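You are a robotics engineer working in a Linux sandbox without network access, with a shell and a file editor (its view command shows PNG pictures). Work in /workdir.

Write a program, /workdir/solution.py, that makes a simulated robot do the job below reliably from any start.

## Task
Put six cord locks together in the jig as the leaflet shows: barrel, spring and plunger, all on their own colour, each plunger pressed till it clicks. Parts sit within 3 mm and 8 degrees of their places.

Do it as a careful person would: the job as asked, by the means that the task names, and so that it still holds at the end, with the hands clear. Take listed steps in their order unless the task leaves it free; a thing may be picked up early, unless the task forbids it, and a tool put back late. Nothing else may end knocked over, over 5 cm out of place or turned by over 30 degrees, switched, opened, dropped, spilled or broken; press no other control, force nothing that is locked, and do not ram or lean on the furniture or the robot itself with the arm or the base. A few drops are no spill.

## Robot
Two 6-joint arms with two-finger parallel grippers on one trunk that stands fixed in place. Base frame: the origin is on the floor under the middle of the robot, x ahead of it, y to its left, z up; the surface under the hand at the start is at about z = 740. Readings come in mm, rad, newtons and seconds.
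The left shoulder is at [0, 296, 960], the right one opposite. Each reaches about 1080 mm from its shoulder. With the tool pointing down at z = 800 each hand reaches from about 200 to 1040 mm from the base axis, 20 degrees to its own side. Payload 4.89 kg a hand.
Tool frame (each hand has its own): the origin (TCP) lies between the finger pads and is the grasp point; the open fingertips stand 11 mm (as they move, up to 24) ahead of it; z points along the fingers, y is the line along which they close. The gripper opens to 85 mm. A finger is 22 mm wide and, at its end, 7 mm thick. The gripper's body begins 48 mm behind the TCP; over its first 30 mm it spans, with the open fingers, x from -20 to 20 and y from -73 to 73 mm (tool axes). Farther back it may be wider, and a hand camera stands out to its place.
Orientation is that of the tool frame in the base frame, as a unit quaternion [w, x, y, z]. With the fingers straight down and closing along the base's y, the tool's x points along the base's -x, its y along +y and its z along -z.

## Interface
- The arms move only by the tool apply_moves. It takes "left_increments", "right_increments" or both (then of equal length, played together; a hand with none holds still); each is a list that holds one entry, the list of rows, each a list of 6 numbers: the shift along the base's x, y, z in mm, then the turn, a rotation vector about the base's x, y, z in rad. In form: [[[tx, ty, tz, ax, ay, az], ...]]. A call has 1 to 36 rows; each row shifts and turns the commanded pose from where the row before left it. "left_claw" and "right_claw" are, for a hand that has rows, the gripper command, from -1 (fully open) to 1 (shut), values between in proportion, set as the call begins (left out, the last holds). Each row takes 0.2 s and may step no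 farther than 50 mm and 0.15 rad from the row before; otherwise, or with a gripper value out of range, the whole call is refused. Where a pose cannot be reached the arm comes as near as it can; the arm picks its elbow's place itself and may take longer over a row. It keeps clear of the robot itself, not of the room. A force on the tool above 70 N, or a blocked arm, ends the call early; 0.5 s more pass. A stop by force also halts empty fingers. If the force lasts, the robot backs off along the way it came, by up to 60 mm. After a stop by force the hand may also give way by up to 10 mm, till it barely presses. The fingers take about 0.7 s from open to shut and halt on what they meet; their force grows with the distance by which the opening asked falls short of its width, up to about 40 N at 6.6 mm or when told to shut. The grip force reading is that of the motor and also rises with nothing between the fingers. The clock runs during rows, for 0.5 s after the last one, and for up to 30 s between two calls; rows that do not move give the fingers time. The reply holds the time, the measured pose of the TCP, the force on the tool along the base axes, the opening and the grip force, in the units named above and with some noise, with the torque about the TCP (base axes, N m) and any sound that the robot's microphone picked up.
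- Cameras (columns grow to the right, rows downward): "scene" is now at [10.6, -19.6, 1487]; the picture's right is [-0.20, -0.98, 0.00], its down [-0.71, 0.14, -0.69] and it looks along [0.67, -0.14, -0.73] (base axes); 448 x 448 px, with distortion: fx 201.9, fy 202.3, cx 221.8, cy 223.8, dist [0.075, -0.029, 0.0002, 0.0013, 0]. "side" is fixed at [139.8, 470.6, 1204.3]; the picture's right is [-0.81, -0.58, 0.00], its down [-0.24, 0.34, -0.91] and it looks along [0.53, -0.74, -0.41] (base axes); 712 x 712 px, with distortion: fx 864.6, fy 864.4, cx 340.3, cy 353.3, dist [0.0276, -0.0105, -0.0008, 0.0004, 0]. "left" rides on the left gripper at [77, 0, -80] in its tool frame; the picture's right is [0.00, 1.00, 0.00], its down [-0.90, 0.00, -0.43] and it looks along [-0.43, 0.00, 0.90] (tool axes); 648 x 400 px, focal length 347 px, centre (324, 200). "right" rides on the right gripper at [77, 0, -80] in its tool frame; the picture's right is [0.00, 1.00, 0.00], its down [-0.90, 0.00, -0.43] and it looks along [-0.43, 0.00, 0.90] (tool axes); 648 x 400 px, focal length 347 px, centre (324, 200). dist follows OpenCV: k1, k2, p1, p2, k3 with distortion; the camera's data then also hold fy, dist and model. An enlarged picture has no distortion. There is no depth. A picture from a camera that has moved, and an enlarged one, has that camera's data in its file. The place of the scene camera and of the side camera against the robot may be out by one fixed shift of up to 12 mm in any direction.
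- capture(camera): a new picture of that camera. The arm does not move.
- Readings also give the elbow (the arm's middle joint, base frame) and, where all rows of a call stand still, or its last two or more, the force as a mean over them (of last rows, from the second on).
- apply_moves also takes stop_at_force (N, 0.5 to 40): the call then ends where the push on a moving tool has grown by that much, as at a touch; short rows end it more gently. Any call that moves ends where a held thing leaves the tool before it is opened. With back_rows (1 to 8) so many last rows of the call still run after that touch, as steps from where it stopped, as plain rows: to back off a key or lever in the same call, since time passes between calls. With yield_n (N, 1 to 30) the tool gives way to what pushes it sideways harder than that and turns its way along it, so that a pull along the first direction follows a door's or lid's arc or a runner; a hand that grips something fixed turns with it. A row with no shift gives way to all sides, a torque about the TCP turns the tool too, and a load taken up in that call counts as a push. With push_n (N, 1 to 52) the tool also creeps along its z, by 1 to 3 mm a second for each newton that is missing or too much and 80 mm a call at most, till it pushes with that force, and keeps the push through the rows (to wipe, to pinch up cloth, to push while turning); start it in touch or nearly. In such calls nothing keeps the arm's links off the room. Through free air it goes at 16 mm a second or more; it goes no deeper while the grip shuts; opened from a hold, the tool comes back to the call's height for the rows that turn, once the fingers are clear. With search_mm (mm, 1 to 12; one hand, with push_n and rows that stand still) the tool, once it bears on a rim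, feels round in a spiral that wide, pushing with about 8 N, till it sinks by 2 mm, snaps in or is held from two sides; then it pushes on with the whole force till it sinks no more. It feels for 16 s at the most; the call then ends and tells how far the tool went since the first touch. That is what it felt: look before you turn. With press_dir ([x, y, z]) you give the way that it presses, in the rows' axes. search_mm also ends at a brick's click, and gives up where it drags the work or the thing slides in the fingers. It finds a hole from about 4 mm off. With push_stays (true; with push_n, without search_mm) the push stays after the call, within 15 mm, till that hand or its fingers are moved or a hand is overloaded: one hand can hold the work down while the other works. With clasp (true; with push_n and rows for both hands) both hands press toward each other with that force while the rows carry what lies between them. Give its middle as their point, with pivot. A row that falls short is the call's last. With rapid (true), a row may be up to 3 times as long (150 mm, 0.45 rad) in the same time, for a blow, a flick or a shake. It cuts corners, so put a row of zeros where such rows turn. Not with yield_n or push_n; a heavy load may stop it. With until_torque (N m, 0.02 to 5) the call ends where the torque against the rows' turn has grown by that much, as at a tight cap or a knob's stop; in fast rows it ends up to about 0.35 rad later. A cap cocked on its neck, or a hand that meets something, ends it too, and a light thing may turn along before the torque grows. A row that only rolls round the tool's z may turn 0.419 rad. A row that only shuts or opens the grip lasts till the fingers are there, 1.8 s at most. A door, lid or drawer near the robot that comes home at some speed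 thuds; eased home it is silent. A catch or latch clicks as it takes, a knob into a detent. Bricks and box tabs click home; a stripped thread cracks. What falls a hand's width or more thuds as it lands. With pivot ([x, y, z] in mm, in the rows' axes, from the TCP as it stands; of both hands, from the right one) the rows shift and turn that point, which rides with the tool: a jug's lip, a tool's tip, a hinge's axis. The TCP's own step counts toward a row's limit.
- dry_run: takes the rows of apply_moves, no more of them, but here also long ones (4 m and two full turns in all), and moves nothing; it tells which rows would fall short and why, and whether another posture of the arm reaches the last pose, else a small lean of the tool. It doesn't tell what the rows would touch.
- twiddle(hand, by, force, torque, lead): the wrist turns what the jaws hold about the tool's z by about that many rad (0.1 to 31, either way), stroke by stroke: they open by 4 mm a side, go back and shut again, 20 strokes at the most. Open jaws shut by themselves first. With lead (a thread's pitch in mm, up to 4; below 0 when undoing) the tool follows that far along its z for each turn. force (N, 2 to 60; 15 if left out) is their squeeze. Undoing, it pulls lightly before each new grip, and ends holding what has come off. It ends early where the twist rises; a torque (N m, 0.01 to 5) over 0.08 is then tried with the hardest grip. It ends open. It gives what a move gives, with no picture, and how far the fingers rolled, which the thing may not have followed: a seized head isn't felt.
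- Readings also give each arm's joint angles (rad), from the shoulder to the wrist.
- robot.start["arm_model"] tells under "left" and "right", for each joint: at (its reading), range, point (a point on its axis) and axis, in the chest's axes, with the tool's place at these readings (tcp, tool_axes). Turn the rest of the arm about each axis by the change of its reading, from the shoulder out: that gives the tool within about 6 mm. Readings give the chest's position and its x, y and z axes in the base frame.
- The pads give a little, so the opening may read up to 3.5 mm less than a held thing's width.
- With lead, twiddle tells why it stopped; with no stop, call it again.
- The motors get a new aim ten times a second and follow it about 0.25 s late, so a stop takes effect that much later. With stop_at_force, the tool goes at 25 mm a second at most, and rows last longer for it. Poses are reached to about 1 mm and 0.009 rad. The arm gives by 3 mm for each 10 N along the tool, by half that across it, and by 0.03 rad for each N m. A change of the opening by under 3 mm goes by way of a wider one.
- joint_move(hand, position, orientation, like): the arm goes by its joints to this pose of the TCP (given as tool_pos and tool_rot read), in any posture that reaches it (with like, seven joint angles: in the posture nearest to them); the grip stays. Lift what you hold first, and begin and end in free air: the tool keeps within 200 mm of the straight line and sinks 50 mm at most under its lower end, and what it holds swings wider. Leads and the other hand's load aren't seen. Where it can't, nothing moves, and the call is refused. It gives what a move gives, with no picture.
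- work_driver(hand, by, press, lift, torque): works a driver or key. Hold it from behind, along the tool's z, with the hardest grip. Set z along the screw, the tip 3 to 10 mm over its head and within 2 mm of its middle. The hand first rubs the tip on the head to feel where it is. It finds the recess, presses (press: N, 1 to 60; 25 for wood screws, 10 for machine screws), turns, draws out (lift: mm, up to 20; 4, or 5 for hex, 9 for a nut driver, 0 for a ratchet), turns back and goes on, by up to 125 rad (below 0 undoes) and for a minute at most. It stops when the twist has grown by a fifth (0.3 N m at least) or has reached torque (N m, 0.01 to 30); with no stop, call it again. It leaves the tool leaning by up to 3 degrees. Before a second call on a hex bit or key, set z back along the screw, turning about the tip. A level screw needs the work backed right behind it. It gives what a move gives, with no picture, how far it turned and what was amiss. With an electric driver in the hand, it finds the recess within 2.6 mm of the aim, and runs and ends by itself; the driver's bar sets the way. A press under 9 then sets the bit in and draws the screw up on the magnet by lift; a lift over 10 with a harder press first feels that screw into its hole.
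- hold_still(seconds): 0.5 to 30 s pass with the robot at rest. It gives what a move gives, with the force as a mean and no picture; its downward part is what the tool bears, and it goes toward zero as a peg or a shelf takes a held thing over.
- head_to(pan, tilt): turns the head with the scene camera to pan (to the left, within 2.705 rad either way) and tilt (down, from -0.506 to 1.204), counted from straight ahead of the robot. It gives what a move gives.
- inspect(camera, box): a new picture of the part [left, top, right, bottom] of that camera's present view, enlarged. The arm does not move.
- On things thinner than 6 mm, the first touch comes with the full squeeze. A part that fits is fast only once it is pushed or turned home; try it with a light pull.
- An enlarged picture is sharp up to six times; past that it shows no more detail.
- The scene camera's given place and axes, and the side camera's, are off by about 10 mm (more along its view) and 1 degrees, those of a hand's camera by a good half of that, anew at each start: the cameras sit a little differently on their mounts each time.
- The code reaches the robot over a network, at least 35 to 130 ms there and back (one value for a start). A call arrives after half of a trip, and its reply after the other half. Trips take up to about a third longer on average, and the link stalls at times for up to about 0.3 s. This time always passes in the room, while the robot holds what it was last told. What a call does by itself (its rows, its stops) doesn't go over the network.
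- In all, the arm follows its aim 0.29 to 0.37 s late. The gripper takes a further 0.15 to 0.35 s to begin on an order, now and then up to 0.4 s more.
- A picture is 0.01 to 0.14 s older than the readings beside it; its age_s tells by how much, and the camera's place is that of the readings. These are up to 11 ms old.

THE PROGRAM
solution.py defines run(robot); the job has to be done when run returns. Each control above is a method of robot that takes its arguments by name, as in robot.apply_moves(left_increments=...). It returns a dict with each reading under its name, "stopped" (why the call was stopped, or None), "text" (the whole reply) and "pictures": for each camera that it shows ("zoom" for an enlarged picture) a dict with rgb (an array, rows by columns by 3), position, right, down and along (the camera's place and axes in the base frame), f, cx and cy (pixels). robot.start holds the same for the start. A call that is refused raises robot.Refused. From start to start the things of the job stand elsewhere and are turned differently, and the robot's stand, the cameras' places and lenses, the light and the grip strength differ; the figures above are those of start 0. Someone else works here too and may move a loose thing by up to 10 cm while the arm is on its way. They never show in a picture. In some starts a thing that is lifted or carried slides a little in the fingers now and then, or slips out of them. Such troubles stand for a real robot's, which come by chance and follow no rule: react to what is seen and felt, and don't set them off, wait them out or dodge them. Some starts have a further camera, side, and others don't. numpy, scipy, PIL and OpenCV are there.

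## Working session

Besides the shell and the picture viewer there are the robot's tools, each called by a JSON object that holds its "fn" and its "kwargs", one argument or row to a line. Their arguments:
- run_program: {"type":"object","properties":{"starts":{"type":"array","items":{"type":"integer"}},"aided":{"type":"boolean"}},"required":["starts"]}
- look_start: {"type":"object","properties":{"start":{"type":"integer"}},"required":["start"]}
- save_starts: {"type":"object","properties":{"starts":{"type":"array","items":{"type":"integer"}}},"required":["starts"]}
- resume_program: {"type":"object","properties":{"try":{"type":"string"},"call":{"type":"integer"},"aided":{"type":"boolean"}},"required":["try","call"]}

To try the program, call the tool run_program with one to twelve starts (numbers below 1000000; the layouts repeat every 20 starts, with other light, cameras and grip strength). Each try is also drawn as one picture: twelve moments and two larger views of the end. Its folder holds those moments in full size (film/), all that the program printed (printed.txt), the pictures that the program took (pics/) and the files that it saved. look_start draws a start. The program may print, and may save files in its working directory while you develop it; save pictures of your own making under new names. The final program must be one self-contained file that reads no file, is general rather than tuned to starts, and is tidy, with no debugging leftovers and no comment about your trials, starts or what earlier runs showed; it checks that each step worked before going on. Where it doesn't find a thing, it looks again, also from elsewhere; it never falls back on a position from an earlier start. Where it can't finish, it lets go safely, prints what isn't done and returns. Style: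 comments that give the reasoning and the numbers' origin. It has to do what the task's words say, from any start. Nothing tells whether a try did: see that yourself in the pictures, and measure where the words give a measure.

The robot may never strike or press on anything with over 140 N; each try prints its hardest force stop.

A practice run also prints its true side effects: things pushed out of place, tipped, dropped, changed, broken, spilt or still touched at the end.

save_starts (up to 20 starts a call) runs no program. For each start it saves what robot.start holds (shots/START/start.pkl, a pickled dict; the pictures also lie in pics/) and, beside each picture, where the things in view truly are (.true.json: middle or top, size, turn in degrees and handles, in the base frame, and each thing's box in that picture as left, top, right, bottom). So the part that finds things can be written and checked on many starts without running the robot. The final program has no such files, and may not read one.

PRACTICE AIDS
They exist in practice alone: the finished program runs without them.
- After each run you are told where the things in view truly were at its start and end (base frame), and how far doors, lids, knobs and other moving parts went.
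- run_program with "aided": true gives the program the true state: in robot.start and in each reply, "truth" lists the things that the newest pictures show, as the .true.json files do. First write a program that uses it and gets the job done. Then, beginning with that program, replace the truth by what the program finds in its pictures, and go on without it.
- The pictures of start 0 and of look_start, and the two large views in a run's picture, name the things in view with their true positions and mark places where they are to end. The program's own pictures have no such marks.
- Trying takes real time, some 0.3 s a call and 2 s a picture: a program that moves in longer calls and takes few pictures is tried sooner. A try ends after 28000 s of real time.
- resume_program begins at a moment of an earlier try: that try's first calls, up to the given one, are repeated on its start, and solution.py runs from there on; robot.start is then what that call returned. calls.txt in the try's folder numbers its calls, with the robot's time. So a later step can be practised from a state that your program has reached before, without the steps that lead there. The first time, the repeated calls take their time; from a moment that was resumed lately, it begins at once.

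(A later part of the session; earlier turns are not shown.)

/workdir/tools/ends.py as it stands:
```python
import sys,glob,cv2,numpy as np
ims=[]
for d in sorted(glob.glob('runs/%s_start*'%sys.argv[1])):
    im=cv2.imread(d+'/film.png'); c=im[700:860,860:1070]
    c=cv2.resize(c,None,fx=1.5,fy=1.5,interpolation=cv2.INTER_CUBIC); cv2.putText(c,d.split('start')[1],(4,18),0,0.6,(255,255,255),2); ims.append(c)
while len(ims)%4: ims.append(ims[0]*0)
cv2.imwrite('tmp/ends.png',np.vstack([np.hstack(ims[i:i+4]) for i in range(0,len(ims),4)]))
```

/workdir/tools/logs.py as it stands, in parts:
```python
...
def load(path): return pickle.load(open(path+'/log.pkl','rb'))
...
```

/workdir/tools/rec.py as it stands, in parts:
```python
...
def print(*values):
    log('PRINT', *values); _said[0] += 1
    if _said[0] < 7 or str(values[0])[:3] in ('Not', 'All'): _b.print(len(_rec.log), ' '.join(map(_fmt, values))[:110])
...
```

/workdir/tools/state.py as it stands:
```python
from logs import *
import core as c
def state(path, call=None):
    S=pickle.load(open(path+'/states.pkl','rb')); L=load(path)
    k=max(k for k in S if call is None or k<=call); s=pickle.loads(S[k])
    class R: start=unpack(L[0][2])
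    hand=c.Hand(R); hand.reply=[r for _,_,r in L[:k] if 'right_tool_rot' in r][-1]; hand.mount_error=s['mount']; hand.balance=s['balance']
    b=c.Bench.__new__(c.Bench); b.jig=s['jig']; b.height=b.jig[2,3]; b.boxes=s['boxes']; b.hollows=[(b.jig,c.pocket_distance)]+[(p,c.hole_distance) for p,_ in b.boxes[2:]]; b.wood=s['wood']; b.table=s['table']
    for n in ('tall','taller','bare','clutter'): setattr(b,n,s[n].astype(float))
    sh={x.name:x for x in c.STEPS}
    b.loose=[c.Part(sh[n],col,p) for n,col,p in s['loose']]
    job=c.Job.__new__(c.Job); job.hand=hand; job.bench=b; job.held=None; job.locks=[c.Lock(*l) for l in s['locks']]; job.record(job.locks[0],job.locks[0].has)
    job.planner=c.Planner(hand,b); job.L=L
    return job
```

{"fn": "run_program", "kwargs": {
  "starts": [300,303,305,306,308,309,310,311,313,314,316,319]
}}

```text
start 300: the program ran to its end; ended at 794 s after 497 calls; force stops 0; side effects: none; picture: runs/032_start300/film.png
truly, at the start (base frame, mm): lock barrel middle [642.0, -355.0, 758.0], turned -97.0 degrees; barrel spring middle [563.0, -321.0, 750.0], turned 96.0 degrees; lock barrel middle [639.0, -119.0, 758.0], turned 31.0 degrees; barrel spring middle [803.0, -115.0, 750.0], turned -146.0 degrees; lock barrel middle [611.0, 123.0, 758.0], turned -105.0 degrees; barrel spring middle [884.0, -288.0, 750.0], turned 89.0 degrees; lock barrel middle [533.0, -212.0, 758.0], turned 79.0 degrees; barrel spring middle [867.0, -115.0, 750.0], turned 60.0 degrees; lock barrel middle [549.0, -26.0, 758.0], turned 32.0 degrees; barrel spring middle [708.0, -115.0, 750.0], turned 7.0 degrees; lock barrel middle [534.0, -75.0, 758.0], turned 174.0 degrees; barrel spring middle [721.0, -361.0, 750.0], turned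 -30.0 degrees; oval plunger middle [841.0, -295.0, 754.0], turned 102.0 degrees; oval plunger middle [596.0, -332.0, 754.0], turned 76.0 degrees; oval plunger middle [770.0, -407.0, 758.0], turned 10.0 degrees; oval plunger middle [527.0, -417.0, 754.0], turned -166.0 degrees
truly, at the end (base frame, mm): lock barrel middle [719.0, -178.0, 764.0], turned -90.0 degrees; barrel spring middle [771.0, -178.0, 758.0], turned 123.0 degrees; lock barrel middle [719.0, -230.0, 764.0], turned 91.0 degrees; barrel spring middle [771.0, -282.0, 758.0], turned -141.0 degrees; lock barrel middle [771.0, -282.0, 764.0], turned -89.0 degrees; barrel spring middle [770.0, -230.0, 758.0], turned 110.0 degrees; lock barrel middle [771.0, -178.0, 764.0], turned 90.0 degrees; barrel spring middle [719.0, -177.0, 758.0], turned 39.0 degrees; lock barrel middle [771.0, -230.0, 764.0], turned 89.0 degrees; barrel spring middle [719.0, -283.0, 758.0], turned 19.0 degrees; lock barrel middle [719.0, -282.0, 764.0], turned 91.0 degrees; barrel spring middle [718.0, -230.0, 758.0], turned -47.0 degrees; oval plunger middle [719.0, -178.0, 783.0], turned 90.0 degrees; oval plunger middle [719.0, -230.0, 783.0], turned 89.0 degrees; oval plunger middle [771.0, -282.0, 783.0], turned 89.0 degrees; oval plunger middle [771.0, -178.0, 783.0], turned -90.0 degrees
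All six cord locks are put together.

start 303: the program ran to its end; ended at 918 s after 536 calls; force stops 0; side effects: none; picture: runs/032_start303/film.png
truly, at the start (base frame, mm): lock barrel middle [667.0, 160.0, 758.0], turned -127.0 degrees; barrel spring middle [416.0, -409.0, 750.0], turned 69.0 degrees; lock barrel middle [464.0, 3.0, 758.0], turned -110.0 degrees; barrel spring middle [608.0, -94.0, 750.0], turned -51.0 degrees; lock barrel middle [445.0, -45.0, 758.0], turned -91.0 degrees; barrel spring middle [755.0, -412.0, 750.0], turned 1.0 degrees; lock barrel middle [599.0, 35.0, 762.0], turned -38.0 degrees; barrel spring middle [783.0, -23.0, 750.0], turned 169.0 degrees; lock barrel middle [766.0, -81.0, 758.0], turned 74.0 degrees; barrel spring middle [566.0, -283.0, 750.0], turned -78.0 degrees; lock barrel middle [423.0, -121.0, 758.0], turned -33.0 degrees; barrel spring middle [425.0, -328.0, 750.0], turned 49.0 degrees; oval plunger middle [741.0, -292.0, 754.0], turned 158.0 degrees; oval plunger middle [497.0, -527.0, 754.0], turned 177.0 degrees; oval plunger middle [419.0, -452.0, 754.0], turned -125.0 degrees; oval plunger middle [583.0, -247.0, 754.0], turned 65.0 degrees
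truly, at the end (base frame, mm): lock barrel middle [671.0, -128.0, 764.0], turned -90.0 degrees; barrel spring middle [619.0, -127.0, 758.0], turned 61.0 degrees; lock barrel middle [671.0, -181.0, 764.0], turned -90.0 degrees; barrel spring middle [619.0, -232.0, 758.0], turned -61.0 degrees; lock barrel middle [671.0, -232.0, 764.0], turned -89.0 degrees; barrel spring middle [672.0, -128.0, 758.0], turned 11.0 degrees; lock barrel middle [619.0, -128.0, 764.0], turned -91.0 degrees; barrel spring middle [619.0, -180.0, 758.0], turned -172.0 degrees; lock barrel middle [619.0, -180.0, 764.0], turned 89.0 degrees; barrel spring middle [671.0, -232.0, 758.0], turned -69.0 degrees; lock barrel middle [619.0, -232.0, 764.0], turned -91.0 degrees; barrel spring middle [671.0, -181.0, 758.0], turned 29.0 degrees; oval plunger middle [671.0, -128.0, 783.0], turned 90.0 degrees; oval plunger middle [671.0, -181.0, 783.0], turned 89.0 degrees; oval plunger middle [671.0, -232.0, 783.0], turned -90.0 degrees; oval plunger middle [619.0, -128.0, 783.0], turned 91.0 degrees
All six cord locks are put together.

start 305: the program ran to its end; ended at 920 s after 575 calls; force stops 0; side effects: none; picture: runs/032_start305/film.png
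truly, at the start (base frame, mm): lock barrel middle [560.0, -285.0, 758.0], turned 162.0 degrees; barrel spring middle [540.0, -79.0, 750.0], turned -140.0 degrees; lock barrel middle [485.0, 30.0, 758.0], turned -31.0 degrees; barrel spring middle [485.0, -343.0, 750.0], turned 117.0 degrees; lock barrel middle [603.0, -11.0, 762.0], turned 12.0 degrees; barrel spring middle [729.0, -158.0, 750.0], turned 166.0 degrees; lock barrel middle [661.0, 156.0, 758.0], turned -80.0 degrees; barrel spring middle [751.0, -94.0, 750.0], turned -134.0 degrees; lock barrel middle [468.0, -48.0, 758.0], turned 113.0 degrees; barrel spring middle [562.0, -246.0, 750.0], turned -95.0 degrees; lock barrel middle [706.0, -87.0, 758.0], turned 13.0 degrees; barrel spring middle [468.0, -311.0, 750.0], turned 77.0 degrees; oval plunger middle [639.0, -298.0, 754.0], turned 85.0 degrees; oval plunger middle [568.0, -521.0, 754.0], turned 177.0 degrees; oval plunger middle [774.0, -212.0, 754.0], turned -19.0 degrees; oval plunger middle [464.0, -394.0, 754.0], turned -137.0 degrees
truly, at the end (base frame, mm): lock barrel middle [619.0, -128.0, 764.0], turned 90.0 degrees; barrel spring middle [671.0, -180.0, 758.0], turned -128.0 degrees; lock barrel middle [671.0, -180.0, 764.0], turned -91.0 degrees; barrel spring middle [671.0, -128.0, 758.0], turned 105.0 degrees; lock barrel middle [671.0, -232.0, 764.0], turned 90.0 degrees; barrel spring middle [619.0, -232.0, 758.0], turned 146.0 degrees; lock barrel middle [671.0, -128.0, 764.0], turned -89.0 degrees; barrel spring middle [619.0, -180.0, 758.0], turned -164.0 degrees; lock barrel middle [619.0, -180.0, 764.0], turned 90.0 degrees; barrel spring middle [671.0, -232.0, 758.0], turned -80.0 degrees; lock barrel middle [619.0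, -232.0, 764.0], turned 89.0 degrees; barrel spring middle [620.0, -128.0, 758.0], turned 65.0 degrees; oval plunger middle [619.0, -128.0, 783.0], turned 91.0 degrees; oval plunger middle [671.0, -180.0, 783.0], turned 90.0 degrees; oval plunger middle [619.0, -232.0, 783.0], turned -89.0 degrees; oval plunger middle [671.0, -128.0, 783.0], turned -89.0 degrees
All six cord locks are put together.

start 306: the program ran to its end; ended at 1106 s after 672 calls; force stops 0; side effects: none; picture: runs/032_start306/film.png
truly, at the start (base frame, mm): lock barrel middle [847.0, 16.0, 758.0], turned 22.0 degrees; barrel spring middle [872.0, -290.0, 750.0], turned 112.0 degrees; lock barrel middle [661.0, -166.0, 758.0], turned 57.0 degrees; barrel spring middle [527.0, -231.0, 750.0], turned 114.0 degrees; lock barrel middle [676.0, -107.0, 762.0], turned 150.0 degrees; barrel spring middle [841.0, -192.0, 750.0], turned -152.0 degrees; lock barrel middle [608.0, 72.0, 758.0], turned 167.0 degrees; barrel spring middle [706.0, -384.0, 750.0], turned 38.0 degrees; lock barrel middle [677.0, -319.0, 758.0], turned -10.0 degrees; barrel spring middle [827.0, -360.0, 750.0], turned 177.0 degrees; lock barrel middle [823.0, 66.0, 758.0], turned -10.0 degrees; barrel spring middle [592.0, -411.0, 750.0], turned 49.0 degrees; oval plunger middle [802.0, -453.0, 758.0], turned -149.0 degrees; oval plunger middle [576.0, -518.0, 754.0], turned 105.0 degrees; oval plunger middle [727.0, -518.0, 758.0], turned -154.0 degrees; oval plunger middle [865.0, -549.0, 754.0], turned 140.0 degrees
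truly, at the end (base frame, mm): lock barrel middle [719.0, -228.0, 764.0], turned 91.0 degrees; barrel spring middle [719.0, -280.0, 758.0], turned 108.0 degrees; lock barrel middle [771.0, -280.0, 764.0], turned 90.0 degrees; barrel spring middle [771.0, -228.0, 758.0], turned 105.0 degrees; lock barrel middle [719.0, -332.0, 764.0], turned 90.0 degrees; barrel spring middle [770.0, -280.0, 758.0], turned -167.0 degrees; lock barrel middle [771.0, -228.0, 764.0], turned 90.0 degrees; barrel spring middle [719.0, -332.0, 758.0], turned 24.0 degrees; lock barrel middle [719.0, -280.0, 764.0], turned -91.0 degrees; barrel spring middle [771.0, -332.0, 758.0], turned 170.0 degrees; lock barrel middle [771.0, -332.0, 764.0], turned -90.0 degrees; barrel spring middle [719.0, -228.0, 758.0], turned 40.0 degrees; oval plunger middle [719.0, -228.0, 783.0], turned -90.0 degrees; oval plunger middle [719.0, -280.0, 783.0], turned 89.0 degrees; oval plunger middle [719.0, -332.0, 783.0], turned -91.0 degrees; oval plunger middle [771.0, -228.0, 783.0], turned 90.0 degrees
Looking again, as the black plunger is not in the fingers.
All six cord locks are put together.

start 308: the program ran to its end; ended at 1138 s after 670 calls; force stops 0; side effects: none; picture: runs/032_start308/film.png
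truly, at the start (base frame, mm): lock barrel middle [577.0, -70.0, 758.0], turned -25.0 degrees; barrel spring middle [426.0, -249.0, 750.0], turned 163.0 degrees; lock barrel middle [494.0, -89.0, 758.0], turned 165.0 degrees; barrel spring middle [760.0, -271.0, 750.0], turned 36.0 degrees; lock barrel middle [457.0, -7.0, 758.0], turned 125.0 degrees; barrel spring middle [756.0, -441.0, 750.0], turned 82.0 degrees; lock barrel middle [422.0, -204.0, 758.0], turned -82.0 degrees; barrel spring middle [752.0, -230.0, 750.0], turned -57.0 degrees; lock barrel middle [647.0, 22.0, 762.0], turned 126.0 degrees; barrel spring middle [737.0, -172.0, 750.0], turned 139.0 degrees; lock barrel middle [647.0, 68.0, 762.0], turned -90.0 degrees; barrel spring middle [571.0, -207.0, 745.0], turned -54.0 degrees; oval plunger middle [561.0, -419.0, 758.0], turned -31.0 degrees; oval plunger middle [709.0, -415.0, 758.0], turned -89.0 degrees; oval plunger middle [511.0, -532.0, 754.0], turned 149.0 degrees; oval plunger middle [439.0, -345.0, 754.0], turned -5.0 degrees
truly, at the end (base frame, mm): lock barrel middle [619.0, -128.0, 764.0], turned -90.0 degrees; barrel spring middle [671.0, -180.0, 758.0], turned 167.0 degrees; lock barrel middle [619.0, -180.0, 764.0], turned 90.0 degrees; barrel spring middle [619.0, -179.0, 758.0], turned 18.0 degrees; lock barrel middle [671.0, -232.0, 764.0], turned 90.0 degrees; barrel spring middle [671.0, -128.0, 758.0], turned 52.0 degrees; lock barrel middle [671.0, -128.0, 764.0], turned -90.0 degrees; barrel spring middle [671.0, -232.0, 758.0], turned -65.0 degrees; lock barrel middle [671.0, -180.0, 764.0], turned 90.0 degrees; barrel spring middle [619.0, -232.0, 758.0], turned 132.0 degrees; lock barrel middle [619.0, -232.0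, 764.0], turned -90.0 degrees; barrel spring middle [619.0, -127.0, 758.0], turned 9.0 degrees; oval plunger middle [671.0, -128.0, 783.0], turned -90.0 degrees; oval plunger middle [671.0, -180.0, 783.0], turned -90.0 degrees; oval plunger middle [671.0, -232.0, 783.0], turned 90.0 degrees; oval plunger middle [619.0, -128.0, 783.0], turned -90.0 degrees
The red plunger has slid in the fingers and is taken afresh.
All six cord locks are put together.

start 309: the program ran to its end; ended at 1878 s after 955 calls; force stops 0; side effects: none; picture: runs/032_start309/film.png
truly, at the start (base frame, mm): lock barrel middle [538.0, -236.0, 758.0], turned 154.0 degrees; barrel spring middle [869.0, -60.0, 750.0], turned 65.0 degrees; lock barrel middle [776.0, -56.0, 758.0], turned 171.0 degrees; barrel spring middle [719.0, -231.0, 751.0], turned 46.0 degrees; lock barrel middle [580.0, 0.0, 758.0], turned -60.0 degrees; barrel spring middle [547.0, -62.0, 750.0], turned -37.0 degrees; lock barrel middle [873.0, -209.0, 758.0], turned 20.0 degrees; barrel spring middle [549.0, 48.0, 750.0], turned -71.0 degrees; lock barrel middle [646.0, -73.0, 758.0], turned -98.0 degrees; barrel spring middle [673.0, -172.0, 745.0], turned 103.0 degrees; lock barrel middle [789.0, 162.0, 758.0], turned 34.0 degrees; barrel spring middle [773.0, -231.0, 751.0], turned 25.0 degrees; oval plunger middle [679.0, -244.0, 754.0], turned 86.0 degrees; oval plunger middle [567.0, -399.0, 754.0], turned -29.0 degrees; oval plunger middle [842.0, -161.0, 754.0], turned 79.0 degrees; oval plunger middle [547.0, -443.0, 754.0], turned -82.0 degrees
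truly, at the end (base frame, mm): lock barrel middle [771.0, -128.0, 764.0], turned 90.0 degrees; barrel spring middle [719.0, -232.0, 758.0], turned 49.0 degrees; lock barrel middle [719.0, -180.0, 764.0], turned 90.0 degrees; barrel spring middle [719.0, -128.0, 758.0], turned 92.0 degrees; lock barrel middle [719.0, -232.0, 764.0], turned -91.0 degrees; barrel spring middle [771.0, -232.0, 758.0], turned -45.0 degrees; lock barrel middle [719.0, -128.0, 764.0], turned 90.0 degrees; barrel spring middle [719.0, -181.0, 758.0], turned -83.0 degrees; lock barrel middle [771.0, -180.0, 764.0], turned -90.0 degrees; barrel spring middle [771.0, -180.0, 758.0], turned 77.0 degrees; lock barrel middle [771.0, -232.0, 764.0], turned 90.0 degrees; barrel spring middle [771.0, -128.0, 758.0], turned -151.0 degrees; oval plunger middle [719.0, -128.0, 783.0], turned 90.0 degrees; oval plunger middle [771.0, -180.0, 783.0], turned -89.0 degrees; oval plunger middle [719.0, -232.0, 783.0], turned 90.0 degrees; oval plunger middle [771.0, -128.0, 783.0], turned -90.0 degrees
All six cord locks are put together.

start 310: the program ran to its end; ended at 920 s after 562 calls; force stops 0; side effects: none; picture: runs/032_start310/film.png
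truly, at the start (base frame, mm): lock barrel middle [674.0, -281.0, 758.0], turned -6.0 degrees; barrel spring middle [570.0, -359.0, 750.0], turned -147.0 degrees; lock barrel middle [687.0, 95.0, 758.0], turned 81.0 degrees; barrel spring middle [747.0, -139.0, 754.0], turned -158.0 degrees; lock barrel middle [858.0, 74.0, 758.0], turned -77.0 degrees; barrel spring middle [878.0, -268.0, 750.0], turned -62.0 degrees; lock barrel middle [902.0, 119.0, 758.0], turned -90.0 degrees; barrel spring middle [535.0, -342.0, 750.0], turned -23.0 degrees; lock barrel middle [868.0, -173.0, 758.0], turned 33.0 degrees; barrel spring middle [664.0, -132.0, 750.0], turned 19.0 degrees; lock barrel middle [553.0, -112.0, 758.0], turned 59.0 degrees; barrel spring middle [581.0, -577.0, 750.0], turned -38.0 degrees; oval plunger middle [681.0, -223.0, 754.0], turned 168.0 degrees; oval plunger middle [826.0, -318.0, 754.0], turned 125.0 degrees; oval plunger middle [848.0, -387.0, 754.0], turned -20.0 degrees; oval plunger middle [835.0, -273.0, 754.0], turned -33.0 degrees
truly, at the end (base frame, mm): lock barrel middle [719.0, -179.0, 764.0], turned -89.0 degrees; barrel spring middle [772.0, -230.0, 758.0], turned -115.0 degrees; lock barrel middle [771.0, -230.0, 764.0], turned 91.0 degrees; barrel spring middle [718.0, -282.0, 758.0], turned -142.0 degrees; lock barrel middle [771.0, -282.0, 764.0], turned -90.0 degrees; barrel spring middle [719.0, -230.0, 758.0], turned -66.0 degrees; lock barrel middle [771.0, -178.0, 764.0], turned -90.0 degrees; barrel spring middle [719.0, -178.0, 758.0], turned -7.0 degrees; lock barrel middle [719.0, -230.0, 764.0], turned 91.0 degrees; barrel spring middle [771.0, -282.0, 758.0], turned 21.0 degrees; lock barrel middle [719.0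, -282.0, 764.0], turned 89.0 degrees; barrel spring middle [771.0, -179.0, 758.0], turned -34.0 degrees; oval plunger middle [719.0, -179.0, 783.0], turned 91.0 degrees; oval plunger middle [719.0, -230.0, 783.0], turned 90.0 degrees; oval plunger middle [771.0, -282.0, 783.0], turned -90.0 degrees; oval plunger middle [771.0, -178.0, 783.0], turned -90.0 degrees
All six cord locks are put together.

start 311: the program ran to its end; ended at 7058 s after 3420 calls; force stops 0; side effects: none; picture: runs/032_start311/film.png
truly, at the start (base frame, mm): lock barrel middle [225.0, -187.0, 758.0], turned -120.0 degrees; barrel spring middle [407.0, -101.0, 750.0], turned -160.0 degrees; lock barrel middle [226.0, -50.0, 758.0], turned -173.0 degrees; barrel spring middle [531.0, -213.0, 750.0], turned 37.0 degrees; lock barrel middle [458.0, -85.0, 758.0], turned 43.0 degrees; barrel spring middle [475.0, -277.0, 756.0], turned -28.0 degrees; lock barrel middle [579.0, -203.0, 758.0], turned 80.0 degrees; barrel spring middle [270.0, -392.0, 750.0], turned 87.0 degrees; lock barrel middle [568.0, -268.0, 758.0], turned -99.0 degrees; barrel spring middle [416.0, -337.0, 750.0], turned 61.0 degrees; lock barrel middle [366.0, -25.0, 762.0], turned 26.0 degrees; barrel spring middle [311.0, -128.0, 750.0], turned -100.0 degrees; oval plunger middle [552.0, -106.0, 754.0], turned -13.0 degrees; oval plunger middle [592.0, -513.0, 754.0], turned 138.0 degrees; oval plunger middle [569.0, -578.0, 754.0], turned -80.0 degrees; oval plunger middle [336.0, -338.0, 754.0], turned 172.0 degrees
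truly, at the end (base frame, mm): lock barrel middle [471.0, -178.0, 764.0], turned -90.0 degrees; barrel spring middle [419.0, -230.0, 758.0], turned -168.0 degrees; lock barrel middle [471.0, -231.0, 764.0], turned -90.0 degrees; barrel spring middle [471.0, -282.0, 758.0], turned 33.0 degrees; lock barrel middle [471.0, -282.0, 764.0], turned 92.0 degrees; barrel spring middle [471.0, -231.0, 758.0], turned -39.0 degrees; lock barrel middle [419.0, -178.0, 764.0], turned 90.0 degrees; barrel spring middle [471.0, -178.0, 758.0], turned 165.0 degrees; lock barrel middle [419.0, -230.0, 764.0], turned -89.0 degrees; barrel spring middle [419.0, -282.0, 758.0], turned 83.0 degrees; lock barrel middle [419.0, -283.0, 764.0], turned 90.0 degrees; barrel spring middle [419.0, -177.0, 758.0], turned -107.0 degrees; oval plunger middle [471.0, -178.0, 783.0], turned -90.0 degrees; oval plunger middle [471.0, -231.0, 783.0], turned 91.0 degrees; oval plunger middle [630.0, -604.0, 754.0], turned -79.0 degrees; oval plunger middle [419.0, -178.0, 783.0], turned 91.0 degrees
Looking again, as a part is not where it was put down.
Looking again, as the black plunger is not in the fingers.
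Looking again, as the blue plunger does not go into its place.
Not done: the plunger of a black lock.

start 313: the program ran to its end; ended at 963 s after 582 calls; force stops 0; side effects: none; picture: runs/032_start313/film.png
truly, at the start (base frame, mm): lock barrel middle [518.0, 133.0, 758.0], turned 111.0 degrees; barrel spring middle [474.0, 118.0, 750.0], turned -180.0 degrees; lock barrel middle [806.0, -203.0, 758.0], turned 77.0 degrees; barrel spring middle [611.0, -71.0, 750.0], turned 4.0 degrees; lock barrel middle [503.0, 61.0, 758.0], turned -150.0 degrees; barrel spring middle [496.0, -228.0, 750.0], turned 99.0 degrees; lock barrel middle [473.0, 9.0, 758.0], turned 14.0 degrees; barrel spring middle [783.0, -157.0, 750.0], turned 110.0 degrees; lock barrel middle [737.0, -70.0, 758.0], turned -60.0 degrees; barrel spring middle [485.0, -207.0, 745.0], turned 156.0 degrees; lock barrel middle [808.0, -34.0, 758.0], turned 71.0 degrees; barrel spring middle [582.0, -259.0, 750.0], turned 16.0 degrees; oval plunger middle [546.0, -315.0, 754.0], turned -31.0 degrees; oval plunger middle [698.0, -484.0, 758.0], turned 2.0 degrees; oval plunger middle [753.0, -472.0, 758.0], turned 148.0 degrees; oval plunger middle [774.0, -308.0, 754.0], turned -163.0 degrees
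truly, at the end (base frame, mm): lock barrel middle [721.0, -128.0, 764.0], turned 90.0 degrees; barrel spring middle [670.0, -128.0, 758.0], turned -160.0 degrees; lock barrel middle [669.0, -180.0, 764.0], turned 90.0 degrees; barrel spring middle [721.0, -232.0, 758.0], turned 7.0 degrees; lock barrel middle [721.0, -232.0, 764.0], turned -90.0 degrees; barrel spring middle [721.0, -179.0, 758.0], turned 80.0 degrees; lock barrel middle [669.0, -128.0, 764.0], turned 90.0 degrees; barrel spring middle [668.0, -232.0, 758.0], turned 123.0 degrees; lock barrel middle [721.0, -180.0, 764.0], turned -90.0 degrees; barrel spring middle [721.0, -128.0, 758.0], turned 139.0 degrees; lock barrel middle [669.0, -232.0, 764.0], turned 90.0 degrees; barrel spring middle [669.0, -179.0, 758.0], turned 31.0 degrees; oval plunger middle [721.0, -128.0, 783.0], turned -90.0 degrees; oval plunger middle [669.0, -180.0, 783.0], turned 90.0 degrees; oval plunger middle [721.0, -232.0, 783.0], turned 91.0 degrees; oval plunger middle [669.0, -128.0, 783.0], turned -91.0 degrees
The red plunger has slid in the fingers and is taken afresh.
All six cord locks are put together.

start 314: the program ran to its end; ended at 992 s after 617 calls; force stops 0; side effects: none; picture: runs/032_start314/film.png
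truly, at the start (base frame, mm): lock barrel middle [579.0, -239.0, 758.0], turned 31.0 degrees; barrel spring middle [622.0, -234.0, 756.0], turned 67.0 degrees; lock barrel middle [416.0, -272.0, 758.0], turned -164.0 degrees; barrel spring middle [499.0, -386.0, 750.0], turned 16.0 degrees; lock barrel middle [472.0, 9.0, 758.0], turned -88.0 degrees; barrel spring middle [572.0, -642.0, 750.0], turned 24.0 degrees; lock barrel middle [512.0, -172.0, 758.0], turned 131.0 degrees; barrel spring middle [767.0, -360.0, 750.0], turned -83.0 degrees; lock barrel middle [424.0, -218.0, 758.0], turned 86.0 degrees; barrel spring middle [779.0, -158.0, 750.0], turned -10.0 degrees; lock barrel middle [474.0, -115.0, 758.0], turned 20.0 degrees; barrel spring middle [557.0, -168.0, 750.0], turned 43.0 degrees; oval plunger middle [750.0, -192.0, 754.0], turned 8.0 degrees; oval plunger middle [532.0, -516.0, 758.0], turned -101.0 degrees; oval plunger middle [465.0, -438.0, 754.0], turned -75.0 degrees; oval plunger middle [723.0, -342.0, 754.0], turned 107.0 degrees
truly, at the end (base frame, mm): lock barrel middle [619.0, -228.0, 764.0], turned 90.0 degrees; barrel spring middle [619.0, -332.0, 758.0], turned 57.0 degrees; lock barrel middle [619.0, -280.0, 764.0], turned -90.0 degrees; barrel spring middle [671.0, -280.0, 758.0], turned 15.0 degrees; lock barrel middle [671.0, -332.0, 764.0], turned -90.0 degrees; barrel spring middle [672.0, -228.0, 758.0], turned 3.0 degrees; lock barrel middle [671.0, -228.0, 764.0], turned 90.0 degrees; barrel spring middle [619.0, -281.0, 758.0], turned -80.0 degrees; lock barrel middle [671.0, -280.0, 764.0], turned 90.0 degrees; barrel spring middle [619.0, -228.0, 758.0], turned -33.0 degrees; lock barrel middle [619.0, -332.0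, 764.0], turned 90.0 degrees; barrel spring middle [671.0, -332.0, 758.0], turned -11.0 degrees; oval plunger middle [671.0, -228.0, 783.0], turned 89.0 degrees; oval plunger middle [671.0, -280.0, 783.0], turned -90.0 degrees; oval plunger middle [671.0, -332.0, 783.0], turned -91.0 degrees; oval plunger middle [619.0, -228.0, 783.0], turned 90.0 degrees
The black barrel has slid in the fingers and is taken afresh.
The blue barrel has slid in the fingers and is taken afresh.
All six cord locks are put together.

start 316: the program ran to its end; ended at 899 s after 546 calls; force stops 0; side effects: none; picture: runs/032_start316/film.png
truly, at the start (base frame, mm): lock barrel middle [647.0, 56.0, 762.0], turned -169.0 degrees; barrel spring middle [787.0, -142.0, 750.0], turned -25.0 degrees; lock barrel middle [475.0, -18.0, 758.0], turned 107.0 degrees; barrel spring middle [797.0, -258.0, 750.0], turned -55.0 degrees; lock barrel middle [490.0, -184.0, 758.0], turned -80.0 degrees; barrel spring middle [481.0, -268.0, 750.0], turned 151.0 degrees; lock barrel middle [840.0, 86.0, 758.0], turned 17.0 degrees; barrel spring middle [477.0, -67.0, 750.0], turned -167.0 degrees; lock barrel middle [520.0, 145.0, 758.0], turned 133.0 degrees; barrel spring middle [564.0, -84.0, 750.0], turned 51.0 degrees; lock barrel middle [817.0, 40.0, 758.0], turned -53.0 degrees; barrel spring middle [493.0, 93.0, 750.0], turned -154.0 degrees; oval plunger middle [626.0, -119.0, 754.0], turned 157.0 degrees; oval plunger middle [833.0, -143.0, 754.0], turned 39.0 degrees; oval plunger middle [823.0, -202.0, 754.0], turned -118.0 degrees; oval plunger middle [708.0, -443.0, 758.0], turned -33.0 degrees
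truly, at the end (base frame, mm): lock barrel middle [669.0, -128.0, 764.0], turned -89.0 degrees; barrel spring middle [669.0, -231.0, 758.0], turned -36.0 degrees; lock barrel middle [669.0, -180.0, 764.0], turned 91.0 degrees; barrel spring middle [721.0, -233.0, 758.0], turned -60.0 degrees; lock barrel middle [669.0, -232.0, 764.0], turned -89.0 degrees; barrel spring middle [721.0, -181.0, 758.0], turned 160.0 degrees; lock barrel middle [721.0, -128.0, 764.0], turned 89.0 degrees; barrel spring middle [669.0, -128.0, 758.0], turned -165.0 degrees; lock barrel middle [721.0, -181.0, 764.0], turned 90.0 degrees; barrel spring middle [669.0, -180.0, 758.0], turned 22.0 degrees; lock barrel middle [721.0, -232.0, 764.0], turned -89.0 degrees; barrel spring middle [721.0, -128.0, 758.0], turned -170.0 degrees; oval plunger middle [669.0, -128.0, 783.0], turned 90.0 degrees; oval plunger middle [669.0, -180.0, 783.0], turned 91.0 degrees; oval plunger middle [669.0, -232.0, 783.0], turned -91.0 degrees; oval plunger middle [721.0, -128.0, 783.0], turned -89.0 degrees
All six cord locks are put together.

start 319: the program ran to its end; ended at 1097 s after 674 calls; force stops 0; side effects: none; picture: runs/032_start319/film.png
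truly, at the start (base frame, mm): lock barrel middle [864.0, -21.0, 758.0], turned -118.0 degrees; barrel spring middle [646.0, -171.0, 750.0], turned -84.0 degrees; lock barrel middle [581.0, -168.0, 758.0], turned 120.0 degrees; barrel spring middle [852.0, -392.0, 750.0], turned -128.0 degrees; lock barrel middle [833.0, -268.0, 758.0], turned 132.0 degrees; barrel spring middle [875.0, -297.0, 750.0], turned -113.0 degrees; lock barrel middle [674.0, -325.0, 758.0], turned -112.0 degrees; barrel spring middle [582.0, -5.0, 750.0], turned 29.0 degrees; lock barrel middle [635.0, 107.0, 758.0], turned 83.0 degrees; barrel spring middle [545.0, -251.0, 750.0], turned 53.0 degrees; lock barrel middle [821.0, -210.0, 758.0], turned 0.0 degrees; barrel spring middle [734.0, -619.0, 750.0], turned 89.0 degrees; oval plunger middle [549.0, -529.0, 754.0], turned -109.0 degrees; oval plunger middle [773.0, -462.0, 758.0], turned -177.0 degrees; oval plunger middle [901.0, -587.0, 754.0], turned 73.0 degrees; oval plunger middle [522.0, -412.0, 754.0], turned 47.0 degrees
truly, at the end (base frame, mm): lock barrel middle [770.0, -228.0, 764.0], turned -90.0 degrees; barrel spring middle [771.0, -332.0, 758.0], turned -69.0 degrees; lock barrel middle [719.0, -280.0, 764.0], turned 91.0 degrees; barrel spring middle [719.0, -280.0, 758.0], turned -117.0 degrees; lock barrel middle [719.0, -332.0, 764.0], turned 90.0 degrees; barrel spring middle [719.0, -332.0, 758.0], turned -101.0 degrees; lock barrel middle [718.0, -228.0, 764.0], turned -90.0 degrees; barrel spring middle [718.0, -228.0, 758.0], turned 17.0 degrees; lock barrel middle [771.0, -280.0, 764.0], turned 91.0 degrees; barrel spring middle [771.0, -281.0, 758.0], turned 3.0 degrees; lock barrel middle [771.0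, -332.0, 764.0], turned -90.0 degrees; barrel spring middle [771.0, -228.0, 758.0], turned 105.0 degrees; oval plunger middle [770.0, -228.0, 783.0], turned -90.0 degrees; oval plunger middle [719.0, -280.0, 783.0], turned -90.0 degrees; oval plunger middle [771.0, -332.0, 783.0], turned 90.0 degrees; oval plunger middle [718.0, -228.0, 783.0], turned 90.0 degrees
The blue barrel has slid in the fingers and is taken afresh.
Looking again, as the red barrel is not in the fingers.
The red barrel has slid in the fingers and is taken afresh.
Looking again, as the red barrel has slipped.
The black plunger has slid in the fingers and is taken afresh.
All six cord locks are put together.
```

```bash
cd /workdir; cp solution.py tmp/solution_v7.py; ls runs/032_start311/pics | wc -l; ls runs/032_start311/pics | head -6; head -5 runs/032_start311/calls.txt | cut -c1-200; sed -n 700,704p runs/032_start311/calls.txt | cut -c1-200; cat runs/032_start311/printed.txt; cat runs/032_start311/pics/$(ls runs/032_start311/pics | grep json | tail -1) | head -c 600; cat tmp/t7.py
```

```text
2812
000_left.json
000_left.png
000_right.json
000_right.png
000_scene.json
000_scene.png
1 4.4 s apply_moves
2 4.6 s inspect
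3 7.5 s apply_moves
4 7.6 s capture
5 11.9 s apply_moves
700 1339.0 s inspect
701 1341.5 s apply_moves
702 1341.6 s inspect
703 1346.0 s apply_moves
704 1346.1 s inspect
Looking again, as a part is not where it was put down.
Looking again, as the black plunger is not in the fingers.
Looking again, as the blue plunger does not go into its place.
Not done: the plunger of a black lock.
{"position": [415.7, -205.8, 932.4], "right": [0.9992, 0.0394, 0.0092], "down": [0.0318, -0.9029, 0.4287], "along": [0.0252, -0.4281, -0.9034], "f": 667.5, "cx": 342.3, "cy": 238.5, "age_s": 0.079}import sys; sys.path.insert(0,'tools'); sys.path.insert(0,'.')
import os; os.environ['OMP_NUM_THREADS']='1'; os.environ['OPENBLAS_NUM_THREADS']='1'
from state import *
from core import *
import time
rng=np.random.default_rng(1)
class V:
    def __init__(s,t): s.eye=(t@CAMERA)[:3,3]
for run in sys.argv[1:]:
    job=state('runs/'+run,200); pl=job.planner; b=job.bench; b.loose=[]; b.seated=[]; job.L=None
    out=[]
    vs=(400,340,200,0,-150,-240,-280,-310,-340,-365,-385)
    for u in (175,160,140,110,0,-150,-200,-240):
        row=''
        for v in vs:
            cell=''
            for shape in STEPS:
                p=Part(shape,'red',b.jig@flat_pose(u,v,shape.top,rng.uniform(0,6.3)))
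                pts=to_world(p.pose,shape.points)
                if b.room(pts).min()<3 or b.read(b.tall,pts).min()<3: cell+=' '; continue
                b.loose=[p]
                t1=pl.viewpoint(p.middle,[]); t2=None if t1 is None else pl.viewpoint(p.middle,[V(t1)])
                goals=[job.locks[0].part(shape).pose@attitude(y,0) for y in (0,180)] if shape is not SPRING else [shifted(job.locks[0].pocket,(RIM+4)*UP)@attitude(y,0) for y in range(0,360,15)]
                cell+='V' if t2 is None else '.' if pl.grasp(p,goals,True) else 'f' if pl.ferry(p) else 'X'
                b.loose=[]
            row+=cell.rjust(5)
        out.append('%5d %s'%(u,row))
    print(run,b.jig[:2,3].round(),'\n     ',''.join('%5d'%v for v in vs)); print('\n'.join(out),flush=True)
```

```bash
cd /workdir; cat > tmp/t35.py <<'E'
import glob,json,numpy as np,cv2,sys
T=np.array([630,-604,754.]); hits=[]
for f in sorted(glob.glob('runs/032_start311/pics/*.json'),key=lambda f:int(f.split('/')[-1].split('_')[0])):
    d=json.load(open(f)); v=T-d['position']; z=v@d['along']
    if 'scene' in f or 'left' in f or 'side' in f or z<50: continue
    p=np.array([v@d['right'],v@d['down']])/z*d['f']+(d['cx'],d['cy'])
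    if 0<p[0]<648 and 0<p[1]<400: hits.append((f,p,d['f'],z))
print(len(hits),[ (h[0].split('/')[-1][:-5],h[1].round().astype(int).tolist()) for h in hits[:22]])
sel=[h for h in hits if 'zoom' not in h[0]]
sel=[sel[i] for i in (0,4,7,8,9,10) if i<len(sel)]
ims=[]
for f,p,_,_ in sel:
    im=cv2.imread(f[:-4]+'png'); cv2.circle(im,tuple(p.astype(int).tolist()),25,(0,255,0),1); im=cv2.resize(im,None,fx=.66,fy=.66,interpolation=cv2.INTER_AREA); cv2.putText(im,f.split('/')[-1][:-5],(3,14),0,.5,(255,255,255),1); ims.append(im)
while len(ims)<6: ims.append(ims[0]*0)
cv2.imwrite('tmp/m.png',np.vstack([np.hstack(ims[:3]),np.hstack(ims[3:])]))
E
python3 tmp/t35.py
```

```text
62 [('000_right', [219, 340]), ('002_zoom', [268, 132]), ('028_right', [441, 348]), ('030_right', [46, 250]), ('038_right', [180, 384]), ('040_right', [144, 292]), ('045_right', [21, 385]), ('101_zoom', [594, 331]), ('127_zoom', [91, 116]), ('559_right', [173, 381]), ('561_right', [151, 289]), ('565_right', [24, 382]), ('718_right', [96, 332]), ('1175_right', [175, 380]), ('1177_right', [146, 292]), ('1181_right', [26, 387]), ('1208_zoom', [596, 335]), ('1217_zoom', [95, 115]), ('1312_right', [96, 334]), ('1550_right', [175, 380]), ('1552_right', [149, 290]), ('1556_right', [24, 387])]
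```

View /workdir/tmp/m.png

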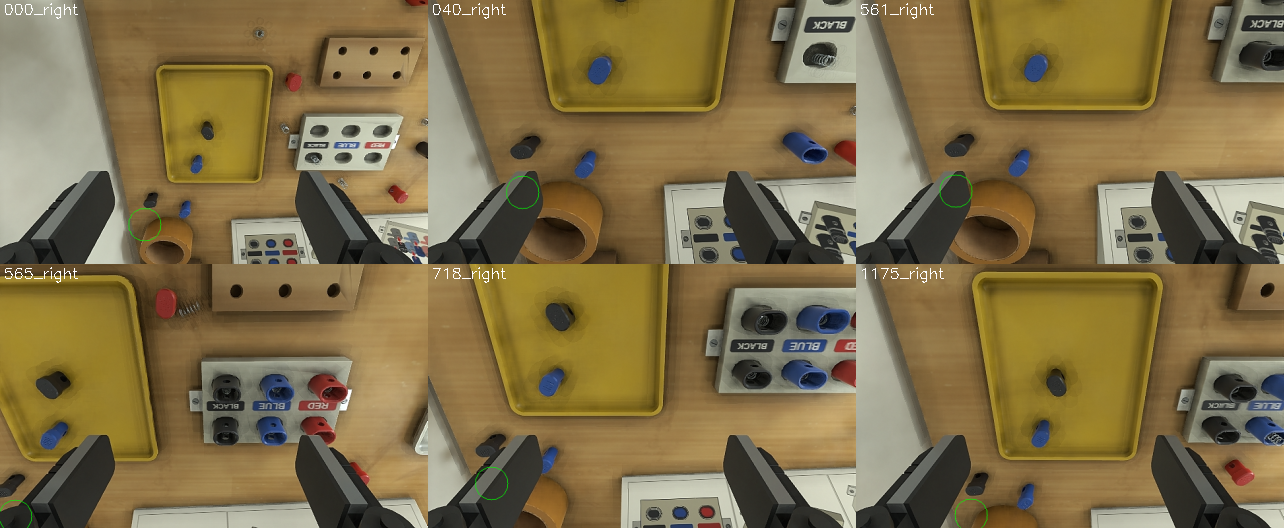

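```bash
cd /workdir; cat >> tmp/t35.py <<'E'
print([h[0].split('/')[-1][:-5] for h in hits[22:]])
sel=[h for h in hits if int(h[0].split('/')[-1].split('_')[0])>int(sys.argv[1])]
sel=[h for h in sel if 'zoom' in h[0]][:3]+[h for h in sel if 'zoom' not in h[0]][-6:]
ims=[]
for f,p,_,_ in sel:
    im=cv2.imread(f[:-4]+'png'); cv2.circle(im,tuple(p.astype(int).tolist()),25,(0,255,0),1); im=cv2.resize(im,None,fx=.66,fy=.66,interpolation=cv2.INTER_AREA); cv2.putText(im,f.split('/')[-1][:-5],(3,14),0,.5,(255,255,255),1); ims.append(im)
while len(ims)<9: ims.append(ims[0]*0)
cv2.imwrite('tmp/m.png',np.vstack([np.hstack(ims[k:k+3]) for k in (0,3,6)]))
E
python3 tmp/t35.py 2300 | tail -1; python3 - <<'E'
import glob
n=sorted(int(f.split('/')[-1].split('_')[0]) for f in glob.glob('/workdir/runs/032_start311/pics/*_right.png'))
g=[]; 
for a in n:
    if g and a-g[-1][1]<=3: g[-1][1]=a
    else: g.append([a,a])
print('surveys',[tuple(x) for x in g])
E
```

```text
['1583_zoom', '1592_zoom', '1688_right', '1944_right', '1946_right', '1950_right', '1976_zoom', '1985_zoom', '2089_right', '2369_zoom', '2386_right', '2388_right', '2392_right', '2408_zoom', '2410_zoom', '2518_right', '2853_right', '2855_right', '2859_right', '2977_right', '3312_right', '3314_right', '3318_right', '3338_zoom', '3340_zoom', '3355_right', '3357_right', '3361_right', '3381_zoom', '3383_zoom', '3397_right', '3399_right', '3403_right', '3423_zoom', '3425_zoom', '3475_right', '3477_right', '3481_right', '3497_zoom', '3499_zoom']
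surveys [(0, 0), (5, 5), (28, 30), (35, 61), (557, 580), (714, 736), (854, 876), (1173, 1195), (1308, 1330), (1427, 1449), (1548, 1570), (1684, 1706), (1813, 1835), (1942, 1964), (2085, 2107), (2196, 2218), (2384, 2406), (2514, 2536), (2636, 2659), (2851, 2873), (2973, 2995), (3096, 3118), (3310, 3332), (3353, 3375), (3395, 3417), (3473, 3495)]
```

View /workdir/tmp/m.png

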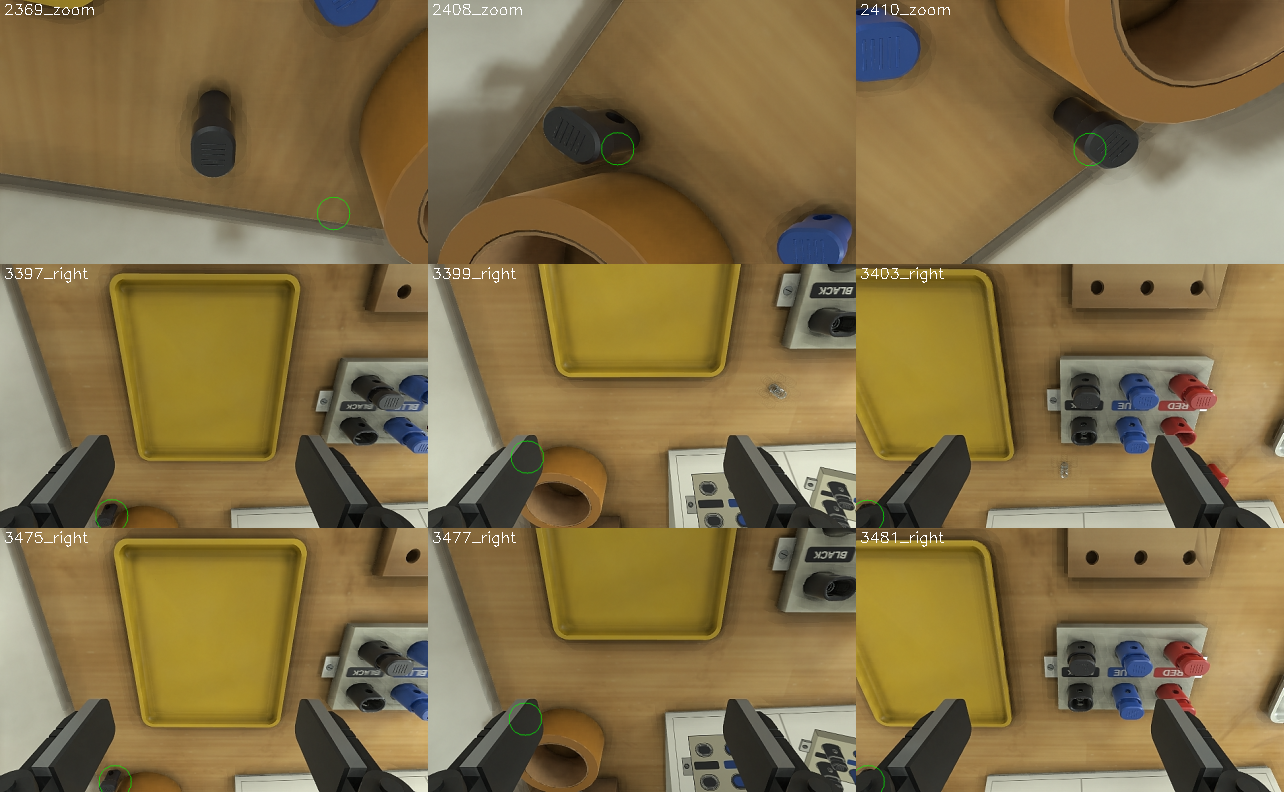

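```bash
cd /workdir && cmp solution.py tmp/solution_v7.py && echo same && wc -l solution.py src/*.py && python3 tools/ends.py 032 && ls runs/032
```

```text
same
  1695 solution.py
   138 src/10_base.py
   238 src/20_hand.py
   160 src/30_jig.py
    86 src/40_parts.py
   218 src/45_seeing.py
   154 src/50_bench.py
   249 src/60_plan.py
   438 src/70_job.py
  3376 totalls: cannot access 'runs/032': No such file or directory
```

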